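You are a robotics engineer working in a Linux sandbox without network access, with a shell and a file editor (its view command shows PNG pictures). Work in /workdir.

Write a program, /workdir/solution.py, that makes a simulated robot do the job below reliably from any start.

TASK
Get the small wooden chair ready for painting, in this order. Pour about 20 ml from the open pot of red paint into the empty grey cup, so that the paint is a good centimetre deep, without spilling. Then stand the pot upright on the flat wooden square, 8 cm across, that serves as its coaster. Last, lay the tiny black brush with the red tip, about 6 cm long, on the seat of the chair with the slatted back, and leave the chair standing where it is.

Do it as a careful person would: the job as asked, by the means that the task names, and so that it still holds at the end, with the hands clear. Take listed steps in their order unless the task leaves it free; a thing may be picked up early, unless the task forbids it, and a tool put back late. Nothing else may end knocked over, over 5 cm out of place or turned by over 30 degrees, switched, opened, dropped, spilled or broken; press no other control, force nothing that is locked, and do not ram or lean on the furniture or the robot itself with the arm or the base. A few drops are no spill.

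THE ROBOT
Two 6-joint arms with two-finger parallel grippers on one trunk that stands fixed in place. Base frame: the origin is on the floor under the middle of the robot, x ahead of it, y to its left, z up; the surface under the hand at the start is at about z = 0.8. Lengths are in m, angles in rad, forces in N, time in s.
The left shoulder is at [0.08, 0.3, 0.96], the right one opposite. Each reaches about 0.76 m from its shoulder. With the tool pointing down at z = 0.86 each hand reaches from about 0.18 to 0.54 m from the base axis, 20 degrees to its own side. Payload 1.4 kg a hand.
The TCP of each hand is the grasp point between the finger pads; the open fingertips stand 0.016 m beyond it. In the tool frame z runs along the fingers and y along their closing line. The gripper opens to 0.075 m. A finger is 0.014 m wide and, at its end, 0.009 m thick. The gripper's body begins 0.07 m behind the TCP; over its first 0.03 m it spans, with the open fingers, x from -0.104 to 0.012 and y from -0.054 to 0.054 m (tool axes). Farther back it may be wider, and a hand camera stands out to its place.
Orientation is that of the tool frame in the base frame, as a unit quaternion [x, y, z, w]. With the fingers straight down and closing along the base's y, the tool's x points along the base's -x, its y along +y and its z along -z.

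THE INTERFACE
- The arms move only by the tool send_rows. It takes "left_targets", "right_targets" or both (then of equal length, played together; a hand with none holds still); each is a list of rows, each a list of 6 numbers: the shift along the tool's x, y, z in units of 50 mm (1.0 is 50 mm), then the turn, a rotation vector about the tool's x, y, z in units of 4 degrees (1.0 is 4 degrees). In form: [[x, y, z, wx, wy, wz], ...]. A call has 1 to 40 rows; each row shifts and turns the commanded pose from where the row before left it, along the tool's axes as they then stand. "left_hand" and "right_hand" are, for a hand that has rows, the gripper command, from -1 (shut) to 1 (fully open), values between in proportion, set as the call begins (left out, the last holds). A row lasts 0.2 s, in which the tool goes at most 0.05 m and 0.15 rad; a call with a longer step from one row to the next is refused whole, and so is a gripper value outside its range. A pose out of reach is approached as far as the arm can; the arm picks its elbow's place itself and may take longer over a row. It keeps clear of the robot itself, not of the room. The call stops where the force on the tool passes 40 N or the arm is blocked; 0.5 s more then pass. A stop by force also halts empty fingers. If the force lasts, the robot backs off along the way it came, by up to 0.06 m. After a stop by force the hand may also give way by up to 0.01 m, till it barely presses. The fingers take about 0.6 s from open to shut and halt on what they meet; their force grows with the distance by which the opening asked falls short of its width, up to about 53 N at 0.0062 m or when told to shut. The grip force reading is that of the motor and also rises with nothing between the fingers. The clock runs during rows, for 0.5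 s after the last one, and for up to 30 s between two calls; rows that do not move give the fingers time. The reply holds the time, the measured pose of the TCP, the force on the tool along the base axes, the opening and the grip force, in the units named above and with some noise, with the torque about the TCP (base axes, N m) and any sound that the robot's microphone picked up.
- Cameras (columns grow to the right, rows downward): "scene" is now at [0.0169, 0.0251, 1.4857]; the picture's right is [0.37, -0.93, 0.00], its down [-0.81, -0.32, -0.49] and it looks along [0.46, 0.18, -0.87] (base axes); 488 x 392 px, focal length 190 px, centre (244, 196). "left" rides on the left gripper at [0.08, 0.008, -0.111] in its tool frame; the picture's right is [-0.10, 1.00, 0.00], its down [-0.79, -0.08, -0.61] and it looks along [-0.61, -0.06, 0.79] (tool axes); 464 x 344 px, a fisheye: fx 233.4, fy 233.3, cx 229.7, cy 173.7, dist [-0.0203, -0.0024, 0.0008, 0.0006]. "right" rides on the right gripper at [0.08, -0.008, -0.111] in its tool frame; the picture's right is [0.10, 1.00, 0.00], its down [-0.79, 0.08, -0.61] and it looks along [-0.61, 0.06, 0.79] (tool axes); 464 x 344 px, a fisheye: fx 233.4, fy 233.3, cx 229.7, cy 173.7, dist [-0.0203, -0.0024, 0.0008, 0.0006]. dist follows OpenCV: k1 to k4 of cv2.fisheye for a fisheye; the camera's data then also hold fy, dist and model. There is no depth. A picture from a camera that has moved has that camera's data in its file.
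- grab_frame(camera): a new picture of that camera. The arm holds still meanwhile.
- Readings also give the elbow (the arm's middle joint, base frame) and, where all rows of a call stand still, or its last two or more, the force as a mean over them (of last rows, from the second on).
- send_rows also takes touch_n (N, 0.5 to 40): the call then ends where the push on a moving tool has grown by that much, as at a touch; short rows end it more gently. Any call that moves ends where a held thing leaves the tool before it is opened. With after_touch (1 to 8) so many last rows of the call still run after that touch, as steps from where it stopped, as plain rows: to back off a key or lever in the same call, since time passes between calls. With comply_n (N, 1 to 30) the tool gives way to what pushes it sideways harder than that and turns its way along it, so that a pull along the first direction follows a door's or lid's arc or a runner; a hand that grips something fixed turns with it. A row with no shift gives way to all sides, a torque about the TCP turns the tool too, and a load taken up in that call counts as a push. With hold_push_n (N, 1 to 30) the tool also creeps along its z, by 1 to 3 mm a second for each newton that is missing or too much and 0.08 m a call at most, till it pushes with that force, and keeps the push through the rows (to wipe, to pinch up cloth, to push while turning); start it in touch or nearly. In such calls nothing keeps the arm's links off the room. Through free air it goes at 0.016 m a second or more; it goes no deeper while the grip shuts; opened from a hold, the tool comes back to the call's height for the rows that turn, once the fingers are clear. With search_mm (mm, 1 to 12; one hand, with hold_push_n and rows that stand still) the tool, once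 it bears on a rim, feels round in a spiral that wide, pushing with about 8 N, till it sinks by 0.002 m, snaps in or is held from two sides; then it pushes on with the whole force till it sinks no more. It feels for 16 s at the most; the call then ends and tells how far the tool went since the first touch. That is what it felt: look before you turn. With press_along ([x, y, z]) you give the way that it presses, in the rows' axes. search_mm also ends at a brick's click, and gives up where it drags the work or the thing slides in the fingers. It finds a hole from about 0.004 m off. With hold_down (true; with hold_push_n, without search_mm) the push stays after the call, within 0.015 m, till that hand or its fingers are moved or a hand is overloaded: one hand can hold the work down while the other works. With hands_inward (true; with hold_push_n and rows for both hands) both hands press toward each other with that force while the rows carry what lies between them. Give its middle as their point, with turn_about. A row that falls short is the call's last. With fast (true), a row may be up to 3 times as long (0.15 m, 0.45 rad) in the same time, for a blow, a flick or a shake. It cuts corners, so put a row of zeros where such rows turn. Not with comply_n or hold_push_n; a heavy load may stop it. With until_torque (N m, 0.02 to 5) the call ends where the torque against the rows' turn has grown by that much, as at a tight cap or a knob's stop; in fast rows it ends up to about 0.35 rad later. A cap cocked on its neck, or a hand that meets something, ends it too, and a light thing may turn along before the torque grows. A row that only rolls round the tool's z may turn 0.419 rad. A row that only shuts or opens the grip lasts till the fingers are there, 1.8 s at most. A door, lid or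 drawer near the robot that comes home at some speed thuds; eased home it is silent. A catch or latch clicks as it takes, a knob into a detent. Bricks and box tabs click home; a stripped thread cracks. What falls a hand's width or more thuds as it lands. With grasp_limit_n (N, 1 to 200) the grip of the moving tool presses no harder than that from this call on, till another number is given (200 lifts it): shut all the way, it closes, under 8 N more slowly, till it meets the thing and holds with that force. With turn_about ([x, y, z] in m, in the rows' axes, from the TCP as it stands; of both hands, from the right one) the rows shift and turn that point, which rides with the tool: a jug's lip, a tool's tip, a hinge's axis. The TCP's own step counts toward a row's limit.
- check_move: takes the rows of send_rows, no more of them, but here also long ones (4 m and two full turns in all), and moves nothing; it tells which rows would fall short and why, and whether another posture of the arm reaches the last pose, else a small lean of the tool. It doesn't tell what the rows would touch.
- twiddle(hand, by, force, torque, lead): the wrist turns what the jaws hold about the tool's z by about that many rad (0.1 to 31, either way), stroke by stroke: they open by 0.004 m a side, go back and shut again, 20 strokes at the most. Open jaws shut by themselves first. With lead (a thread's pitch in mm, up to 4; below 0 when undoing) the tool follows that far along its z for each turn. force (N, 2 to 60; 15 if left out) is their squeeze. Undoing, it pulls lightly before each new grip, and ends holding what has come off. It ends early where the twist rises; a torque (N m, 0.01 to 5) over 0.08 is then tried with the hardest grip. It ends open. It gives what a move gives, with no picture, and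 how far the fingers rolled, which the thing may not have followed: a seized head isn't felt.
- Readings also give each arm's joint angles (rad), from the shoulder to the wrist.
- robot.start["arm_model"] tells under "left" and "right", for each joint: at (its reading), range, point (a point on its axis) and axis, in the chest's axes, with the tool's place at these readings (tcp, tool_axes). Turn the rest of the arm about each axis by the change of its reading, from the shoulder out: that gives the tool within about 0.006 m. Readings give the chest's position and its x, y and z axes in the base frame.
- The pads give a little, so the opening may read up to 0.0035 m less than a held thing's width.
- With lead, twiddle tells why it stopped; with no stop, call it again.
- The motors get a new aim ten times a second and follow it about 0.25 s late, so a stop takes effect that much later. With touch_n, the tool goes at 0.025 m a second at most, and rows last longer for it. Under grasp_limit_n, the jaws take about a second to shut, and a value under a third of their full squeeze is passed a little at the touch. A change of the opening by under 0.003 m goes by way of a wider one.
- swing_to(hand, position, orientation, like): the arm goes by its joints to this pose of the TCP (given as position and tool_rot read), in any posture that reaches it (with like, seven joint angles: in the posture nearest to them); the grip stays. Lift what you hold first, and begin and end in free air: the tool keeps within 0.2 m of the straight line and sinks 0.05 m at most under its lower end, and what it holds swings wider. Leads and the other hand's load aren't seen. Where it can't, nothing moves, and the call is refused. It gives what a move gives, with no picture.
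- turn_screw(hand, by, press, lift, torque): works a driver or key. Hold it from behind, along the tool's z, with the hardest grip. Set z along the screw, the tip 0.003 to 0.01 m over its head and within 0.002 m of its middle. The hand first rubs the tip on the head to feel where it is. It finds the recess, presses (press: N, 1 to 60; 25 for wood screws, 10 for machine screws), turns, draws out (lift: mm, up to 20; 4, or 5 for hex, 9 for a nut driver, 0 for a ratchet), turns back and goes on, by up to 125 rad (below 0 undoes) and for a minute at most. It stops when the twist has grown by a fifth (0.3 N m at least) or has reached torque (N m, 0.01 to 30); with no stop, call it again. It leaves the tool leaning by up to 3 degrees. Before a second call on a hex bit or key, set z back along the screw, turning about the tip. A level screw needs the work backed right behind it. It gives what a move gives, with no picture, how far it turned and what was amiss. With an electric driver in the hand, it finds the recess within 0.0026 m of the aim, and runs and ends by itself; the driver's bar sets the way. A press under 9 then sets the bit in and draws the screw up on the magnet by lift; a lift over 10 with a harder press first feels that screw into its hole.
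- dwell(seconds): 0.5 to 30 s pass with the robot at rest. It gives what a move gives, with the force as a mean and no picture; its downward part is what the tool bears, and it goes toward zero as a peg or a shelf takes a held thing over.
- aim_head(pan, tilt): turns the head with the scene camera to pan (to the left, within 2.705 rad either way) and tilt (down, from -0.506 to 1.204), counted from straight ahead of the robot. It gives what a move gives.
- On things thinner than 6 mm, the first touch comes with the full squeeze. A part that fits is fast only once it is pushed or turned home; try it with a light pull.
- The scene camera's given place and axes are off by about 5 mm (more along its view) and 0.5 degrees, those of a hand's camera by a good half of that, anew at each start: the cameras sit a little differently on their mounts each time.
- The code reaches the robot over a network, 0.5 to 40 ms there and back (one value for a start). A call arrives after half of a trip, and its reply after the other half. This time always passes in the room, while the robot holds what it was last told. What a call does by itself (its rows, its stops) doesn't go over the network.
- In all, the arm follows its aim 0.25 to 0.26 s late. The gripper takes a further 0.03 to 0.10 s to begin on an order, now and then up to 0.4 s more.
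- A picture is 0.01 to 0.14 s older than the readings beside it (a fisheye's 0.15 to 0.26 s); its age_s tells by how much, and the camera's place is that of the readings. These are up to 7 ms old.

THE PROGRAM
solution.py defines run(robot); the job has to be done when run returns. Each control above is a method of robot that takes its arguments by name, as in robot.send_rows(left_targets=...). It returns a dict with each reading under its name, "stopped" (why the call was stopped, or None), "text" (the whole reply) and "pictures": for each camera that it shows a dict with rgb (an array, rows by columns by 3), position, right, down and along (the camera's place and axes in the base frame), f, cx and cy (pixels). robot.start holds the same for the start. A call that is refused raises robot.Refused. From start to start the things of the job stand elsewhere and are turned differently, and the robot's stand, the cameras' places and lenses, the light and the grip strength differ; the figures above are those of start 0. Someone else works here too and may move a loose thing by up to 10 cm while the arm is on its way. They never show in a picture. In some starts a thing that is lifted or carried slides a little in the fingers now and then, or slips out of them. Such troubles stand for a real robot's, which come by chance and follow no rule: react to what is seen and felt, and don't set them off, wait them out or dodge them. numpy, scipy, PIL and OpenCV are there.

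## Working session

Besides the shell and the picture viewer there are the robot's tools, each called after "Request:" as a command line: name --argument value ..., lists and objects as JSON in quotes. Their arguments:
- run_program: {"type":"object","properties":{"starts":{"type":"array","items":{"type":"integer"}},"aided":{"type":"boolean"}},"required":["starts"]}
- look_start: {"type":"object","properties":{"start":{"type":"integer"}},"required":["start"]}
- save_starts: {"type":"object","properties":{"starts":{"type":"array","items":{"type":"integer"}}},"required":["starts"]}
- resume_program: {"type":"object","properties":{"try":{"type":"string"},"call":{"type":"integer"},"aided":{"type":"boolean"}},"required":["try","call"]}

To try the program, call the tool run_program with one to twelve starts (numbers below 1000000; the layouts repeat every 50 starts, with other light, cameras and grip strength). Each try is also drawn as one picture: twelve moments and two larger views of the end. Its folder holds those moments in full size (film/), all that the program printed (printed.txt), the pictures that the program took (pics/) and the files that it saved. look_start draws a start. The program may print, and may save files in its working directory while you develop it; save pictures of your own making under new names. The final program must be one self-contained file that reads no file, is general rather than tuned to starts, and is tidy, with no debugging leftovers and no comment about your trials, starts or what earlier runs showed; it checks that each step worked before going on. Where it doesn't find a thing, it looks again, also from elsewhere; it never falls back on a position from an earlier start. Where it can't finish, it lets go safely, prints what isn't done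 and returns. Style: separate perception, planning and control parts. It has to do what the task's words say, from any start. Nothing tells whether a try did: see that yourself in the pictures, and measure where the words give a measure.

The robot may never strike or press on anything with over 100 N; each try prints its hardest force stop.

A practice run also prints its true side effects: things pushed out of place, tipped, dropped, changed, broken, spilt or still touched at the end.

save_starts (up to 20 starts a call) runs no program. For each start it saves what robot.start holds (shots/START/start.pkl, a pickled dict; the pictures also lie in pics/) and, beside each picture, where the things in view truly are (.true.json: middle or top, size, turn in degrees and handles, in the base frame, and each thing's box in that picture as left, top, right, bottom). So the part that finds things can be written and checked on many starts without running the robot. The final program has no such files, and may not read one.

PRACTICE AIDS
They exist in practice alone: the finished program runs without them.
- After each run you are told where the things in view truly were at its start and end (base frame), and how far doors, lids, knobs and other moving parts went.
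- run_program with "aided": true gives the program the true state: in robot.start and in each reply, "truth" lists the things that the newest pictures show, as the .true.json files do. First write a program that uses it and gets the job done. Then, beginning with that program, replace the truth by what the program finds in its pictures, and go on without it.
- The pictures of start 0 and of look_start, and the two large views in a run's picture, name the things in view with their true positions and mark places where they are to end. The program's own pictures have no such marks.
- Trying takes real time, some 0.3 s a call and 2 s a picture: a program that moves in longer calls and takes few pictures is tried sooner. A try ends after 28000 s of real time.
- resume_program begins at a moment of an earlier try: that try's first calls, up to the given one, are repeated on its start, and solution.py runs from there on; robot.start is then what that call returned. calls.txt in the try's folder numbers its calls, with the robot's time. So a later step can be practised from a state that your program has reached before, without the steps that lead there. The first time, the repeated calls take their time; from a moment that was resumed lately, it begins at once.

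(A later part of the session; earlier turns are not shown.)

View /workdir/pics/a.png

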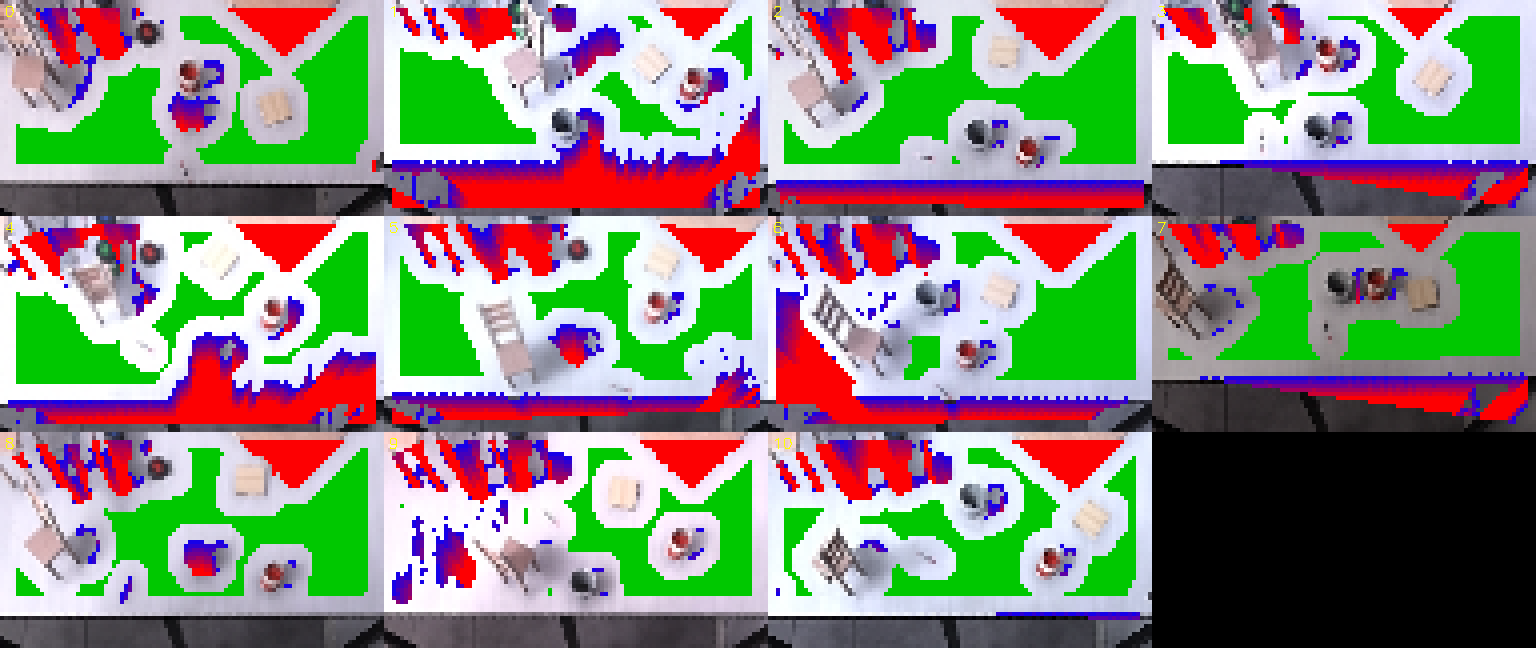

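```bash
cd /workdir; ls -la . src dev; wc -l src/*.py; cat src/a_geometry.py
```

```text
.:
total 60
drwxr-xr-x  8 agent agent  4096 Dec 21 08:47 .
drwxr-xr-x 22 root  root   4096 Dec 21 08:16 ..
drwxr-xr-x  2 agent agent  4096 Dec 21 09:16 dev
drwxr-xr-x  2 agent agent  4096 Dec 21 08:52 pics
drwxr-xr-x 18 agent agent  4096 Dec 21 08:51 runs
drwxr-xr-x 22 agent agent  4096 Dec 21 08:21 shots
-rw-r--r--  1 agent agent 26973 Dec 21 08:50 solution.py
drwxr-xr-x  2 agent agent  4096 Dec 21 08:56 src
drwxr-xr-x  3 agent agent  4096 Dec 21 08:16 start0
lrwxrwxrwx  1 agent agent    12 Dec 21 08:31 tools.py -> dev/tools.py

dev:
total 127176
drwxr-xr-x 2 agent agent     4096 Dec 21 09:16 .
drwxr-xr-x 8 agent agent     4096 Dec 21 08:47 ..
-rw-r--r-- 1 agent agent      648 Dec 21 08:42 a1.py
-rw-r--r-- 1 agent agent     3611 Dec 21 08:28 base.py
-rw-r--r-- 1 agent agent     2010 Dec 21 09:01 cal.py
-rw-r--r-- 1 agent agent     2675 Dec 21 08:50 collect.py
-rw-r--r-- 1 agent agent 76681517 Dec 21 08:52 data.pkl
-rw-r--r-- 1 agent agent      729 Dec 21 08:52 data.py
-rw-r--r-- 1 agent agent     1239 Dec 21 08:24 e1.py
-rw-r--r-- 1 agent agent     2385 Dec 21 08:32 e2.py
-rw-r--r-- 1 agent agent     2008 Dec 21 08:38 e3.py
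-rw-r--r-- 1 agent agent  9629929 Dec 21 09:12 fit_brush.pkl
-rw-r--r-- 1 agent agent 11555810 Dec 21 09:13 fit_chair.pkl
-rw-r--r-- 1 agent agent 10592883 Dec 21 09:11 fit_coaster.pkl
-rw-r--r-- 1 agent agent 11074396 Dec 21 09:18 fit_cup.pkl
-rw-r--r-- 1 agent agent 10592866 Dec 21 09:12 fit_pot.pkl
-rw-r--r-- 1 agent agent      901 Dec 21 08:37 k1.py
-rw-r--r-- 1 agent agent     1384 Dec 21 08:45 k2.py
-rw-r--r-- 1 agent agent     2254 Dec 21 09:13 k3.py
-rw-r--r-- 1 agent agent      464 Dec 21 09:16 k4.py
-rw-r--r-- 1 agent agent     1144 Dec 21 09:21 lib.py
-rw-r--r-- 1 agent agent      906 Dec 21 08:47 logwrap.py
-rw-r--r-- 1 agent agent     1259 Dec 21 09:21 p1.py
-rw-r--r-- 1 agent agent     1162 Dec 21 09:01 p2.py
-rw-r--r-- 1 agent agent     2415 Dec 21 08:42 tools.py
-rw-r--r-- 1 agent agent      993 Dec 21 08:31 v1.py

src:
total 64
drwxr-xr-x 2 agent agent  4096 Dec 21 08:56 .
drwxr-xr-x 8 agent agent  4096 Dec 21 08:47 ..
-rw-r--r-- 1 agent agent  9832 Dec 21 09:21 a_geometry.py
-rw-r--r-- 1 agent agent 10757 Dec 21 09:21 b1_outlines.py
-rw-r--r-- 1 agent agent 11057 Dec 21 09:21 b2_fit.py
-rw-r--r-- 1 agent agent  8410 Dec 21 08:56 c_planning_core.py
-rw-r--r-- 1 agent agent  6610 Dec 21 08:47 d_control.py
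  269 src/a_geometry.py
  234 src/b1_outlines.py
  220 src/b2_fit.py
  197 src/c_planning_core.py
  144 src/d_control.py
 1064 total
"""Pour paint into the cup, stand the pot on its coaster, lay the brush on the chair.

The file has five parts: geometry, perception, planning, control and the job itself.
Lengths are in metres and angles in radians; poses are in the robot's base frame.
"""
import itertools
from dataclasses import dataclass, field

import cv2
import numpy as np
from scipy import ndimage
from scipy.spatial.transform import Rotation

# ======================================================================================
# Geometry: poses, the arms' kinematics and the sizes of the things
# ======================================================================================

UP = np.array([0.0, 0.0, 1.0])
TABLE_Z = 0.8
SIDES = {"left": 1.0, "right": -1.0}

POT_RADIUS, POT_HEIGHT = 0.024, 0.047
POT_LABEL, POT_NECK = (0.0058, 0.0282), (0.0225, 0.0435)
CUP_RADIUS, CUP_HEIGHT, CUP_MOUTH, CUP_WALL = 0.030, 0.046, 0.0277, (0.0192, 0.0297)
CUP_FLOOR = (0.019, 0.005)
COASTER_HALF, COASTER_HEIGHT = (0.035, 0.034), 0.009
BRUSH_HALF, BRUSH_RADIUS, BRUSH_HANDLE = 0.029, 0.0022, (-0.0194, 0.0136)
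SEAT_HALF, SEAT_HEIGHT, CHAIR_HEIGHT, CHAIR_BACK = (0.0365, 0.0345), 0.070, 0.170, (-0.033, -0.047)

SHOULDER_OFFSET, UPPER_ARM, FOREARM, ELBOW_ZERO = 0.0197, 0.264, 0.2524, 0.2401
WRIST_DROP, HAND_LENGTH, HAND_OFFSET = 0.0741, 0.1662, 0.0439
FINGERTIP, FULL_OPENING = 0.016, 0.075
CAMERA_IN_TOOL = np.array([0.08, 0.0, -0.111])


def rad(degrees):
    return np.radians(np.asarray(degrees, float))


def norm(v):
    return np.linalg.norm(v, axis=-1)


def unit(v):
    v = np.asarray(v, float)
    return v / np.maximum(norm(v), 1e-12)[..., None]


def dot(a, b):
    return np.sum(a * b, axis=-1)


def vector(x, y, z):
    return np.stack(np.broadcast_arrays(x, y, z), axis=-1).astype(float)


def heading(azimuth):
    return vector(np.cos(azimuth), np.sin(azimuth), 0.0)


def azimuth_of(v):
    return np.arctan2(v[..., 1], v[..., 0])


def wrap(angle):
    return (angle + np.pi) % (2 * np.pi) - np.pi


def turn(rotvec):
    """Rotation matrices for rotation vectors of any batch shape."""
    rotvec = np.asarray(rotvec, float)
    return Rotation.from_rotvec(rotvec.reshape(-1, 3)).as_matrix().reshape(rotvec.shape + (3,))


def turn_vector(rot):
    return Rotation.from_matrix(rot.reshape(-1, 3, 3)).as_rotvec().reshape(rot.shape[:-1])


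def yawed(angle):
    return turn(vector(0.0, 0.0, angle))


def align(a, b):
    """The shortest rotation that takes the direction a to the direction b."""
    axis = np.cross(a, b)
    return turn(unit(axis) * np.arctan2(norm(axis), dot(a, b))[..., None])


def grid(*axes):
    """All combinations of the given values, as one flat array for each axis."""
    return [g.ravel() for g in np.meshgrid(*axes, indexing="ij")]


@dataclass
class Pose:
    """A position and a rotation matrix; both may carry leading batch dimensions."""
    pos: np.ndarray
    rot: np.ndarray = field(default_factory=lambda: np.eye(3))

    def __matmul__(self, other):
        return Pose(self.point(other.pos), self.rot @ other.rot)

    def __getitem__(self, index):
        return Pose(self.pos[index], self.rot[index])

    def point(self, local):
        return self.pos + (self.rot @ np.asarray(local, float)[..., None])[..., 0]

    def points(self, local):
        return self.pos[..., None, :] + local @ np.swapaxes(self.rot, -1, -2)

    def inverse(self):
        back = np.swapaxes(self.rot, -1, -2)
        return Pose(-(back @ self.pos[..., None])[..., 0], back)

    def shifted(self, by):
        return Pose(self.pos + by, self.rot)

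    def axis(self, index):
        return self.rot[..., index]

    @property
    def yaw(self):
        return azimuth_of(self.axis(0))

    @property
    def tilt(self):
        return np.arccos(np.clip(self.rot[..., 2, 2], -1.0, 1.0))


def on_table(x, y, yaw=0.0):
    return Pose(vector(x, y, TABLE_Z), yawed(yaw))


def pitched(angle):
    """Tips the top back toward -x, and so swings what points down forward."""
    return turn(vector(0.0, -angle, 0.0))


def tool_rotation(azimuth, pitch):
    """Fingers down and closing level, pitched forward along the azimuth."""
    return yawed(azimuth) @ pitched(pitch - np.pi)


def straight_line(start, goal, step=0.01):
    """Poses from start to goal, evenly spaced in position and in rotation."""
    twist = turn_vector(start.rot.T @ goal.rot)
    count = int(max(norm(goal.pos - start.pos), 0.2 * norm(twist)) / step) + 2
    share = np.linspace(0.0, 1.0, count)[:, None]
    return Pose(start.pos + share * (goal.pos - start.pos), start.rot @ turn(share * twist))


@dataclass
class Post:
    """An upright cylinder that stands on the table."""
    centre: np.ndarray
    radius: float
    height: float

    def distance(self, points):
        across = norm(points[..., :2] - self.centre[:2]) - self.radius
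        above = points[..., 2] - TABLE_Z - self.height
        outside = np.hypot(np.maximum(across, 0.0), np.maximum(above, 0.0))
        return outside + np.minimum(np.maximum(across, above), 0.0)


@dataclass
class Block:
    pose: Pose
    half: tuple

    def distance(self, points):
        excess = np.abs((points - self.pose.pos) @ self.pose.rot) - self.half
        return norm(np.maximum(excess, 0.0)) + np.minimum(excess.max(axis=-1), 0.0)

    def hide(self, points, eye):
        """Which of the lines of sight through the points meet the block."""
        origin, rays = (eye - self.pose.pos) @ self.pose.rot, (points - eye) @ self.pose.rot
        middle, half = -origin / (rays + 1e-12), np.abs(self.half / (rays + 1e-12))
        return (middle - half).max(axis=-1) < (middle + half).min(axis=-1)

    def ridges(self, spacing):
        """Rows of points along those of the block's edges that are long enough."""
        for axis, a, b in itertools.product(range(3), (-1, 1), (-1, 1)):
            count = int(2 * self.half[axis] / spacing)
            if count > 1:
                signs = vector(np.linspace(-1, 1, 2 * count + 1)[1::2], a, b)
                yield self.pose.points(np.roll(signs, axis, axis=1) * self.half)


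@dataclass
class Balls:
    centres: np.ndarray
    radii: np.ndarray

    def distance(self, points):
        points, centres = points.astype(np.float32), self.centres.astype(np.float32)
        square = (points ** 2).sum(-1)[..., None] - 2 * points @ centres.T + (centres ** 2).sum(-1)
        return (np.sqrt(np.maximum(square, 0.0)) - self.radii.astype(np.float32)).min(axis=-1)

    def hide(self, points, eye):
        """Which of the points have a ball between them and the eye."""
        centres = self.centres - eye
        along = unit(points - eye) @ centres.T
        met = (dot(centres, centres) - along ** 2 < self.radii ** 2) & (along > self.radii)
        return (met & (along < norm(points - eye)[..., None])).any(axis=-1)


def shoulder_axis(side):
    return np.array([0.06, 0.3 * SIDES[side], 0.96])


def joints_from_readings(side, readings):
    """Joint vector (swing, shoulder, elbow bend, wrist pitch, wrist yaw, roll)."""
    swing, shoulder, _, elbow, pitch, yaw, roll = readings
    sign = SIDES[side]
    return np.array([-sign * swing, shoulder, elbow - ELBOW_ZERO, pitch,
                     sign * (yaw - np.pi / 2), -sign * roll])


def arm_chain(side, joints):
    """The tool's pose, the shoulder, elbow and wrist points, and the wrist yaw axis."""
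    swing, lift, bend, wrist_pitch, yaw, roll = (joints[..., [i]] for i in range(6))
    out = heading(swing[..., 0])
    shoulder = shoulder_axis(side) + SHOULDER_OFFSET * out
    elbow = shoulder + UPPER_ARM * (np.sin(lift) * out + np.cos(lift) * UP)
    wrist = elbow + FOREARM * (np.sin(lift + bend) * out + np.cos(lift + bend) * UP)
    pitch = np.pi - lift - bend - ELBOW_ZERO - wrist_pitch
    ahead = np.sin(pitch) * out - np.cos(pitch) * UP
    yaw_axis = -np.cos(pitch) * out - np.sin(pitch) * UP
    z = np.cos(yaw) * ahead + np.sin(yaw) * np.cross(UP, out)
    x = np.cos(roll) * yaw_axis + np.sin(roll) * np.cross(z, yaw_axis)
    tcp = wrist + WRIST_DROP * ahead + HAND_LENGTH * z + HAND_OFFSET * x
    return Pose(tcp, np.stack([x, np.cross(z, x), z], axis=-1)), shoulder, elbow, wrist, yaw_axis


def forward(side, joints):
    return arm_chain(side, joints)[0]


def inverse(side, pose):
    """Elbow-up joints for a tool pose; a pose beyond reach gives a straight elbow."""
    x, z = pose.axis(0), pose.axis(2)
    hub = pose.pos - HAND_OFFSET * x - HAND_LENGTH * z - shoulder_axis(side)
    swing = azimuth_of(hub)
    out = heading(swing)
    yaw = np.arcsin(np.clip(dot(z, np.cross(UP, out)), -1.0, 1.0))
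    pitch = np.arctan2(dot(z, out), -z[..., 2])
    reach = dot(hub, out) - SHOULDER_OFFSET - WRIST_DROP * np.sin(pitch)
    rise = hub[..., 2] + WRIST_DROP * np.cos(pitch)
    cosine = (reach ** 2 + rise ** 2 - UPPER_ARM ** 2 - FOREARM ** 2) / (2 * UPPER_ARM * FOREARM)
    bend = np.arccos(np.clip(cosine, -1.0, 1.0))
    lift = np.arctan2(reach, rise) - np.arctan2(FOREARM * np.sin(bend),
                                                UPPER_ARM + FOREARM * np.cos(bend))
    yaw_axis = -np.cos(pitch)[..., None] * out - np.sin(pitch)[..., None] * UP
    roll = np.arctan2(dot(x, np.cross(z, yaw_axis)), dot(x, yaw_axis))
    wrist_pitch = np.pi - pitch - lift - bend - ELBOW_ZERO
    return np.stack([swing, lift, bend, wrist_pitch, yaw, roll], axis=-1)


JOINT_LOW = np.array([-1.7, -1.0, 0.2, -1.49, -1.49, -2.02])
JOINT_HIGH = np.array([1.7, 1.9, 2.72, 1.49, 1.49, 2.02])


def joint_slack(joints):
    """About how far the tool can still move before a joint ends; below 0 it is past one."""
    room = np.minimum(joints - JOINT_LOW, JOINT_HIGH - joints)
    stretch = 0.25 * (UPPER_ARM + FOREARM) / 2 * (joints[..., 2] ** 2 - JOINT_LOW[2] ** 2)
    return np.minimum((room * [0.3, 0.3, 0.2, 0.15, 0.15, 0.1]).min(axis=-1), stretch)
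```

```bash
cd /workdir; cat src/b1_outlines.py
```

```text
# ======================================================================================
# Perception: outline models of the things, sought in and fitted to the pictures
# ======================================================================================

# Colour contrasts, as weights on red, green and blue after dividing by the table's colour.
DARK = -np.ones(3) / 3
RED = np.array([1.0, -1.0, 0.0])
WARM = np.array([1.0, 0.0, -1.0])


def table_points(step, x=(0.26, 0.80), y=(-0.42, 0.54)):
    return vector(*grid(np.arange(*x, step), np.arange(*y, step)), TABLE_Z)


class Picture:
    """A camera picture with its geometry; `screens` are balls that may hide things."""

    def __init__(self, shot, screens=None):
        axes = np.array([shot["right"], shot["down"], shot["along"]]).T
        self.camera = Pose(np.array(shot["position"]), Rotation.from_matrix(axes).as_matrix())
        self.focal = np.array([shot["f"], shot.get("fy", shot["f"])])
        self.centre = np.array([shot["cx"], shot["cy"]])
        self.lens = shot.get("dist")
        self.screens = screens
        self.colours = shot["rgb"].astype(np.float32)
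        table = table_points(0.015)
        samples = self.sample(self.project(table[self.shows(table)]))
        bright = samples[samples.min(axis=1) >= np.median(samples.min(axis=1))]
        self.colours /= np.median(bright, axis=0)

    def project(self, points):
        local = (points - self.camera.pos) @ self.camera.rot
        if self.lens is None:
            flat = local[..., :2] / np.maximum(local[..., 2:], 1e-3)
        else:
            angle = np.arctan2(norm(local[..., :2]), local[..., 2])
            bent = angle * np.polyval([*self.lens[::-1], 1.0], angle ** 2)
            flat = unit(local[..., :2]) * bent[..., None]
        return self.centre + self.focal * flat

    def pixel_size(self, point):
        return norm(point - self.camera.pos) / self.focal[0]

    def sample(self, pixels, image=None):
        image = self.colours if image is None else image
        count = pixels.size // 2
        padded = np.resize(pixels.astype(np.float32), (count // 1024 + 1, 1024, 2))
        values = cv2.remap(image, padded, None, cv2.INTER_LINEAR, borderMode=cv2.BORDER_REPLICATE)
        return values.reshape((-1,) + image.shape[2:])[:count].reshape(
            pixels.shape[:-1] + image.shape[2:])

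    def shows(self, points):
        """Which points lie inside the picture with no screen in front of them."""
        pixels = self.project(points)
        seen = ((pixels > 2) & (pixels < np.array(self.colours.shape[1::-1]) - 3)).all(axis=-1)
        seen &= self.lens is None or norm(pixels - self.centre) < 0.98 * self.focal[0]
        if self.screens is not None:
            seen &= ~self.screens.hide(points, self.camera.pos)
        return seen


def edge(points, inward, contrast, eye, reverse=-1.0):
    """Outline samples: the point, the way across the edge, the contrast that rises that way,
    and how much the reverse contrast counts (-1: against the edge, 1: just as well)."""
    across = unit(np.cross(np.gradient(points, axis=0), points - eye))
    across *= np.sign(dot(across, inward))[:, None]
    return np.hstack([points, across, np.tile([*contrast, reverse], (len(points), 1))])


def arc(radius, height, middle, half_span, count=16):
    return radius * heading(middle + np.linspace(-half_span, half_span, count)) + height * UP


def grazing_angle(radius, height, flare, eye):
    """How far round from the eye's side a round wall, widening upward by `flare`, is seen."""
    return np.arccos(np.clip((radius + flare * (eye[2] - height)) / norm(eye[:2]), -1.0, 1.0))


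def pot_outline(eye):
    """The red label, the red neck ring and the far side of the rim."""
    facing, half = azimuth_of(eye), grazing_angle(POT_RADIUS, 0.0, 0.0, eye)
    parts = [edge(arc(POT_RADIUS, POT_LABEL[0], facing, 0.8 * half), UP, 4 * RED, eye),
             edge(arc(POT_RADIUS, POT_LABEL[1], facing, 0.8 * half), -UP, 4 * RED, eye),
             edge(arc(POT_NECK[0], POT_NECK[1], facing, 0.8 * half), UP, 4 * RED, eye)]
    rim = arc(POT_NECK[0], POT_HEIGHT, facing + np.pi, np.pi - half, 20)
    parts.append(edge(rim, POT_HEIGHT * UP - rim, 4 * RED + 2 * DARK, eye))
    for outward in heading(facing + np.array([-half, half])):
        side = POT_RADIUS * outward + np.linspace(0.007, 0.024, 10)[:, None] * UP
        parts.append(edge(side, -outward, 4 * RED, eye))
    return parts


def cup_outline(eye):
    """The dark opening and, seen from the side, the tapering wall and its foot."""
    flare = (CUP_WALL[1] - CUP_WALL[0]) / CUP_HEIGHT
    facing, half = azimuth_of(eye), grazing_angle(CUP_WALL[0], 0.0, flare, eye)
    rims = [arc(CUP_MOUTH, CUP_HEIGHT, facing + k * np.pi / 2, np.pi / 4.3, 16) for k in range(4)]
    parts = [edge(rim, CUP_HEIGHT * UP - rim, 8 * DARK, eye) for rim in rims]
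    if half > 1.1:
        heights = np.linspace(0.003, 0.034, 12)[:, None]
        wall = [edge((CUP_WALL[0] + flare * heights) * outward + heights * UP, -outward, 8 * DARK, eye, 0.8)
                for outward in heading(facing + np.array([-half, half]))]
        wall.append(edge(arc(CUP_WALL[0], 0.0, facing, 0.8 * half, 12), UP, 8 * DARK, eye, 0.8))
        parts.append(np.vstack(wall))
    return parts


def coaster_outline(eye):
    """The four sides of the top face."""
    corners = vector([1, -1, -1, 1], [1, 1, -1, -1], 1) * (COASTER_HALF + (COASTER_HEIGHT,))
    share = np.linspace(0.08, 0.92, 14)[:, None]
    return [edge(a + share * (b - a), -(a + b) * [1, 1, 0], 9 * WARM, eye)
            for a, b in zip(corners, np.roll(corners, 1, axis=0))]


def brush_outline(eye):
    """Both sides and both ends of the black handle, and the red tip, which points along x."""
    ahead, middle = np.array([1.0, 0.0, 0.0]), BRUSH_RADIUS * UP
    aside = BRUSH_RADIUS * unit(np.cross(ahead, eye))
    handle = np.linspace(BRUSH_HANDLE[0] + 0.002, BRUSH_HANDLE[1] - 0.002, 12)[:, None] * ahead
    tip = np.linspace(BRUSH_HANDLE[1] + 0.003, BRUSH_HALF - 0.007, 4)[:, None] * ahead
    span = np.linspace(-0.4, 0.4, 4)[:, None] * aside
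    parts = [edge(middle + handle + s * aside, -s * aside, 4 * DARK, eye) for s in (-1, 1)]
    parts.append(np.vstack([edge(middle + tip + 1.2 * s * aside, -s * aside, 6 * RED, eye)
                            for s in (-1, 1)]))
    parts.append(np.vstack([edge(middle + BRUSH_HANDLE[0] * ahead + span, ahead, 4 * DARK, eye),
                            edge(middle + BRUSH_HANDLE[1] * ahead + span, ahead, 6 * RED, eye)]))
    return parts


def beam(start, end, half_x, half_y):
    start, end = np.array(start), np.array(end)
    return Block(Pose((start + end) / 2, align(UP, unit(end - start))),
                 (half_x, half_y, norm(end - start) / 2))


def chair_timbers():
    """The seat, the legs and the back, each as a list of blocks; the chair faces along x."""
    def rake(y, z):
        return np.interp(z, [SEAT_HEIGHT, CHAIR_HEIGHT], CHAIR_BACK), y, z

    seat = [beam((0, 0, SEAT_HEIGHT - 0.007), (0, 0, SEAT_HEIGHT), *SEAT_HALF)]
    legs = [beam((x, y, 0), (x, y, SEAT_HEIGHT), 0.005, 0.005)
            for x in (0.029, CHAIR_BACK[0]) for y in (-0.0295, 0.0295)]
    back = [beam(rake(y, SEAT_HEIGHT), rake(y, CHAIR_HEIGHT), 0.0045, 0.0055) for y in (-0.0295, 0.0295)]
    back += [beam(rake(0, z - 0.007), rake(0, z + 0.007), 0.0015, 0.0295) for z in (0.108, 0.133, 0.156)]
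    return seat, legs, back


def chair_outline(eye):
    """The silhouette of the seat, of the legs and of the back."""
    groups = chair_timbers()
    blocks = sum(groups, [])
    parts = []
    for group in groups:
        samples = np.vstack([edge(line, block.pose.pos - line, 7 * WARM + 1.5 * DARK, eye)
                             for block in group for line in block.ridges(0.006)])
        beside = samples[:, :3] - 0.004 * norm(eye) * samples[:, 3:6]
        parts.append(samples[~np.any([block.hide(beside, eye) for block in blocks], axis=0)])
    return parts


def pot_colours(spots):
    return (spots @ RED).max(axis=-1) > 0.15


def cup_colours(spots):
    """Shaded inside, but neither black like a lid nor blue or green."""
    grey = ((spots @ RED).min(axis=-1) > -0.08) & ((spots @ WARM).min(axis=-1) > -0.16)
    return grey & ((spots @ DARK).max(axis=-1) > -0.6) & (spots.min(axis=-1).max(axis=-1) > 0.33)


def coaster_colours(spots):
    """Pale wood, more yellow than the chair's."""
    warm, red = np.median(spots @ WARM, axis=-1), np.median(spots @ RED, axis=-1)
    return ((spots @ WARM).min(axis=-1) > 0.02) & (red < 0.75 * warm) & (red < 0.2)


def brush_colours(spots):
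    """A dark middle with bare table round it."""
    around = spots[..., 1:, :]
    darker = spots[..., 0, :] @ DARK - np.percentile(around @ DARK, 30, axis=-1) > 0.1
    return darker & (np.percentile(np.abs(around @ RED), 50, axis=-1) < 0.035)


def chair_colours(spots):
    red = np.median(spots @ RED, axis=-1)
    return (red > 0.04) & (red < 0.25)


def patch(half, height):
    return vector(*grid([0.0, -half, half], [0.0, -half, half]), height)


def balls(centres, radius):
    return np.column_stack([centres, np.full(len(centres), radius)])


@dataclass(eq=False)
class Thing:
    """A kind of thing; its frame stands under its middle, on what it rests on.

    `outline` gives its edges as seen from an eye in that frame, `yaws` are the turns worth
    trying, `colours` tests the colours at `spots`, and `body` is a set of balls that fills it.
    """
    name: str
    outline: callable
    yaws: np.ndarray
    least_score: float
    colours: callable
    spots: np.ndarray
    body: np.ndarray

    @property
    def middle(self):
        return self.spots[0]


POT = Thing("pot", pot_outline, rad([0]), 0.3, pot_colours, patch(0.012, 0.025),
            balls(vector(0.0, 0.0, [0.017, 0.030]), 0.026))
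CUP = Thing("cup", cup_outline, rad([0]), 0.4, cup_colours, patch(0.014, CUP_HEIGHT),
            balls(vector(0.0, 0.0, [0.018, 0.034]), 0.029))
COASTER = Thing("coaster", coaster_outline, rad(np.arange(0, 90, 10)), 0.35, coaster_colours,
                patch(0.018, COASTER_HEIGHT), balls(patch(0.024, 0.0), 0.018))
BRUSH = Thing("brush", brush_outline, rad(np.arange(0, 360, 10)), 0.42, brush_colours,
              patch(0.014, BRUSH_RADIUS),
              balls(vector(np.linspace(-0.025, 0.025, 5), 0.0, BRUSH_RADIUS), 0.005))
CHAIR = Thing("chair", chair_outline, rad(np.arange(0, 360, 12)), 0.33, chair_colours,
              patch(0.018, SEAT_HEIGHT),
              balls(np.vstack([patch(0.027, z)[[4, 5, 7, 8]] for z in (0.012, 0.037, 0.062)]
                              + [vector(-0.041, *grid([-0.022, 0.022], [0.09, 0.122, 0.155]))]), 0.022))
THINGS = (POT, CUP, COASTER, BRUSH, CHAIR)
```

```bash
cd /workdir; cat src/b2_fit.py
```

```text
@dataclass
class Sighting:
    pose: Pose
    score: float
    visible: float

    @property
    def merit(self):
        return self.score * min(self.visible + 0.3, 1.0)


def edge_response(picture, pixels, steps, samples):
    rise = dot(picture.sample(pixels + steps) - picture.sample(pixels - steps), samples[:, 6:9])
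    return np.where(rise > 0, rise, -rise * samples[:, 9])


def in_picture(picture, pose, samples):
    """Pixels of the outline samples, and the unit steps across the edges there."""
    pixels = picture.project(pose.points(samples[:, :3]))
    beside = picture.project(pose.points(samples[:, :3] + 0.0005 * samples[:, 3:6]))
    return pixels, unit(beside - pixels)


def numbered(parts):
    return np.vstack(parts), np.repeat(np.arange(len(parts)), [len(part) for part in parts])


def visible_outline(picture, thing, pose):
    """The outline's samples that the picture shows, their parts' numbers, and their share."""
    samples, numbers = numbered(thing.outline(pose.inverse().point(picture.camera.pos)))
    seen = picture.shows(pose.points(samples[:, :3]))
    return samples[seen], numbers[seen], seen.mean()


def outline_score(responses, numbers):
    """From 0 to 1; high only where every part of the outline lies on a matching edge."""
    means = [np.tanh(responses[..., numbers == n]).mean(axis=-1) for n in np.unique(numbers)]
    return np.exp(np.mean(np.log(np.maximum(means, 0.0) + 0.1), axis=0)) - 0.1


def judge(picture, thing, pose):
    samples, numbers, share = visible_outline(picture, thing, pose)
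    if share < 0.2:
        return Sighting(pose, 0.0, share)
    pixels, normals = in_picture(picture, pose, samples)
    responses = edge_response(picture, pixels, 1.2 * normals, samples)
    return Sighting(pose, outline_score(responses, numbers), share)


def fit(picture, thing, pose, spread, prior=None, reaches=(5, 4, 3, 2, 2, 2)):
    """Pulls the outline onto the nearest matching edges. `spread` tells how far the pose
    may differ from the prior: along x, y and z, and in turns about them."""
    prior = prior or pose
    stiffness = 1 / np.square(spread)
    if len(thing.yaws) == 1:
        stiffness[5] = 1e8
    for reach in reaches:
        samples, _, share = visible_outline(picture, thing, pose)
        if share < 0.2:
            break
        pixels, normals = in_picture(picture, pose, samples)
        offsets = np.arange(-reach, reach + 0.1, 0.25)
        probes = pixels + offsets[:, None, None] * normals
        responses = edge_response(picture, probes, normals, samples)
        best = np.argmax(responses * np.exp(-0.5 * (offsets[:, None] / reach) ** 2), axis=0)
        near = np.abs(offsets[:, None] - offsets[best]) <= 1.0
        mass = near * np.maximum(responses, 1e-3) ** 4
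        found = (mass * offsets[:, None]).sum(axis=0) / mass.sum(axis=0)
        trust = np.tanh(np.maximum(responses[best, np.arange(len(best))], 0.0))

        pivot = pose.point(thing.middle)
        nudges = 1e-4 * np.eye(6)
        nudged = Pose(pivot + nudges[:, :3], turn(nudges[:, 3:])) @ pose.shifted(-pivot)
        slopes = dot(picture.project(nudged.points(samples[:, :3])) - pixels, normals).T / 1e-4
        drift = np.concatenate([pivot - prior.point(thing.middle), turn_vector(pose.rot @ prior.rot.T)])
        step = np.zeros(6)
        for _ in range(4):
            weights = trust / (1 + ((found - slopes @ step) / (0.3 * reach)) ** 2)
            step = np.linalg.solve(slopes.T @ (weights[:, None] * slopes) + np.diag(stiffness),
                                   slopes.T @ (weights * found) - stiffness * drift)
        pose = Pose(pivot + step[:3], turn(step[3:])) @ pose.shifted(-pivot)
    return judge(picture, thing, pose)


def search(picture, thing, places, rotations, spread, count):
    """Tries the outline at all places in all rotations and fits the best few, best first."""
    eye, middle = picture.camera.pos, np.median(places, axis=0)
    width = np.clip(0.002 / picture.pixel_size(middle), 1.2, 3.0)
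    bearings = wrap(azimuth_of(eye - places) - azimuth_of(eye - middle))
    facing = yawed(bearings * (np.ptp(places, axis=0).max() > 0.15))
    scores = np.zeros((len(rotations), len(places)))
    for index, rot in enumerate(rotations):
        parts = [part[::len(part) // 25 + 1] for part in thing.outline(rot.T @ (eye - middle))]
        samples, numbers = numbered(parts)
        pixels, normals = in_picture(picture, Pose(places, facing @ rot), samples)
        scores[index] = outline_score(edge_response(picture, pixels, width * normals, samples), numbers)
    sightings = []
    while scores.max() > 0 and len(sightings) < count:
        index, best = np.unravel_index(np.argmax(scores), scores.shape)
        sightings.append(fit(picture, thing, Pose(places[best], facing[best] @ rotations[index]),
                             spread, reaches=(1.5 * width + 0.2,) * 3 + (2, 2)))
        turned = norm(turn_vector(rotations @ rotations[index].T))
        scores[norm(places - places[best]) + 0.02 * turned[:, None] < 0.015] = 0.0
    return sorted(sightings, key=lambda sighting: -sighting.merit)


def track(picture, thing, expected, reach, spread, turns=(0.0,)):
    """The best sighting within `reach` of where the thing is expected, or None."""
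    frame = align(UP, unit(picture.camera.pos - expected.point(thing.middle)))
    offsets = vector(*grid(*[np.arange(-reach, reach + 0.001, 0.002)] * 2), 0.0)
    places = expected.pos + offsets[norm(offsets) < reach + 0.001] @ frame.T
    found = search(picture, thing, places, yawed(np.array(turns)) @ expected.rot, spread, 3)
    found = [fit(picture, thing, s.pose, spread, expected, reaches=(3, 2, 2)) for s in found]
    best = max(found, key=lambda sighting: sighting.merit, default=None)
    return best if best and best.score > thing.least_score else None


def candidates(picture, thing, spread):
    """Sightings of the thing anywhere on the table, among the places that have its colours."""
    def plausible(places):
        colours = picture.sample(picture.project(places[:, None] + thing.spots))
        return picture.shows(places + thing.middle) & thing.colours(colours)

    places = table_points(0.004)
    places = places[plausible(places)]
    found = search(picture, thing, places, yawed(thing.yaws), spread, 8) if len(places) else []
    near = vector([0, -1, 1, 0, 0], [0, 0, 0, -1, 1], 0) * 0.003
    return [s for s in found if s.merit > thing.least_score and plausible(s.pose.pos + near).any()]


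def assign(picture, options, settled):
    """One sighting for as many things as can have one, no two on the same spot of the picture."""
    def apart(one, other):
        (a, first), (b, second) = one, other
        rays = unit(np.array([first.point(a.middle), second.point(b.middle)]) - picture.camera.pos)
        across = norm(rays[0] - rays[1]) * norm(first.pos - picture.camera.pos)
        return across > (0.012 if BRUSH in (a, b) else 0.025)

    def worth(choice):
        chosen = [(thing, s) for thing, s in zip(options, choice) if s]
        placed = [(thing, s.pose) for thing, s in chosen]
        pairs = itertools.chain(itertools.combinations(placed, 2), itertools.product(placed, settled))
        return sum(s.merit for _, s in chosen) if all(apart(*pair) for pair in pairs) else -1.0

    best = max(itertools.product(*[found[:4] + [None] for found in options.values()]), key=worth)
    return {thing: s for thing, s in zip(options, best) if s}


class Ground:
    """The table as the head camera shows it: where it is bare, and what else may stand on it.
    Whatever is neither bare table nor a known thing counts as up to 0.1 m high."""

    STEP = 0.01

    def __init__(self, picture, known):
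        light = (-picture.colours @ DARK).astype(np.float32)
        bare = (np.abs(picture.colours @ RED) < 0.05) & (np.abs(picture.colours @ WARM) < 0.08)
        bare &= (light > 0.45) & (ndimage.morphological_gradient(light, size=3) < 0.16)
        bare = ndimage.binary_opening(bare, iterations=2).astype(np.float32)

        cells = table_points(self.STEP)
        cells = cells.reshape(len(np.unique(cells[:, 0])), -1, 3)
        voxels = cells[:, :, None] + np.arange(11)[:, None] * self.STEP * UP
        on_bare = picture.sample(picture.project(voxels), bare) > 0.5
        shown = picture.shows(voxels)
        free = on_bare[..., 0] & shown[..., 0]
        table = np.zeros(free.shape, np.uint8)
        cv2.fillConvexPoly(table, cv2.convexHull(cv2.findNonZero(free.astype(np.uint8))), 1)

        eye = picture.camera.pos
        solid = ~on_bare & shown & ~known.hide(2 * voxels - eye, eye)
        solid[..., 0] &= ndimage.binary_erosion(table, iterations=2)
        solid = np.pad(np.logical_and.accumulate(solid, axis=2), [(0, 0), (0, 0), (0, 14)])
        self.cells = cells
        self.bare_radius = self.STEP * ndimage.distance_transform_edt(np.pad(free, 1))[1:-1, 1:-1]
        self.field = self.STEP * ndimage.distance_transform_edt(~solid)

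    def distance(self, points):
        index = np.moveaxis((points - self.cells[0, 0]) / self.STEP, -1, 0)
        return ndimage.map_coordinates(self.field, index, order=1, mode="nearest")

    def bare_places(self, radius):
        return self.cells[::3, ::3][self.bare_radius[::3, ::3] >= radius]


def inner_radius(depth):
    """The radius of the cup's inside at a depth of paint."""
    return CUP_FLOOR[0] + (CUP_MOUTH - CUP_FLOOR[0]) * depth / (CUP_HEIGHT - CUP_FLOOR[1])


def millilitres(depth):
    low, high = inner_radius(0.0), inner_radius(depth)
    return 1e6 * np.pi * depth * (low ** 2 + low * high + high ** 2) / 3


def paint_depth(picture, cup):
    """How deep the paint in the cup is, from its line on the far wall; None where that is hidden."""
    eye = cup.inverse().point(picture.camera.pos)
    depths = np.arange(-0.003, 0.030, 0.0005)[:, None, None]
    wall = inner_radius(depths) * arc(1.0, 0.0, azimuth_of(eye) + np.pi, 1.1, 25)
    wall = wall + (CUP_FLOOR[1] + depths) * UP
    at_mouth = wall + (eye - wall) * (CUP_HEIGHT - wall[..., 2:]) / (eye[2] - wall[..., 2:])
    seen = (norm(at_mouth[..., :2]) < CUP_MOUTH - 0.001) & picture.shows(cup.points(wall))
    colours = picture.sample(picture.project(cup.points(wall)))
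    redness = colours @ RED / (colours[..., 0] + 0.1)
    fall, usable = redness[:-6] - redness[6:], seen[:-6] & seen[6:]
    steps = np.array([np.median(f[u]) if u.sum() >= 6 else np.nan for f, u in zip(fall, usable)])
    if not np.any(steps > 0.15):
        return 0.0 if np.isfinite(steps[:12]).any() and np.median(redness[:18][seen[:18]]) < 0.2 else None
    weights = np.nan_to_num(steps - 0.75 * np.nanmax(steps)).clip(0.0)
    weights[np.abs(np.arange(len(steps)) - np.nanargmax(steps)) > 5] = 0.0
    return float(weights @ depths[3:-3].ravel() / weights.sum())


# How far a fit may move a pose: along x, y and z, and in turns about them.
ON_TABLE = np.array([0.05, 0.05, 1e-5, 1e-4, 1e-4, 1.0])
FROM_HAND = np.array([0.03, 0.03, 0.012, 0.06, 0.06, 0.5])
IN_HAND = np.array([0.006, 0.006, 0.006, 0.1, 0.1, 0.1])
```

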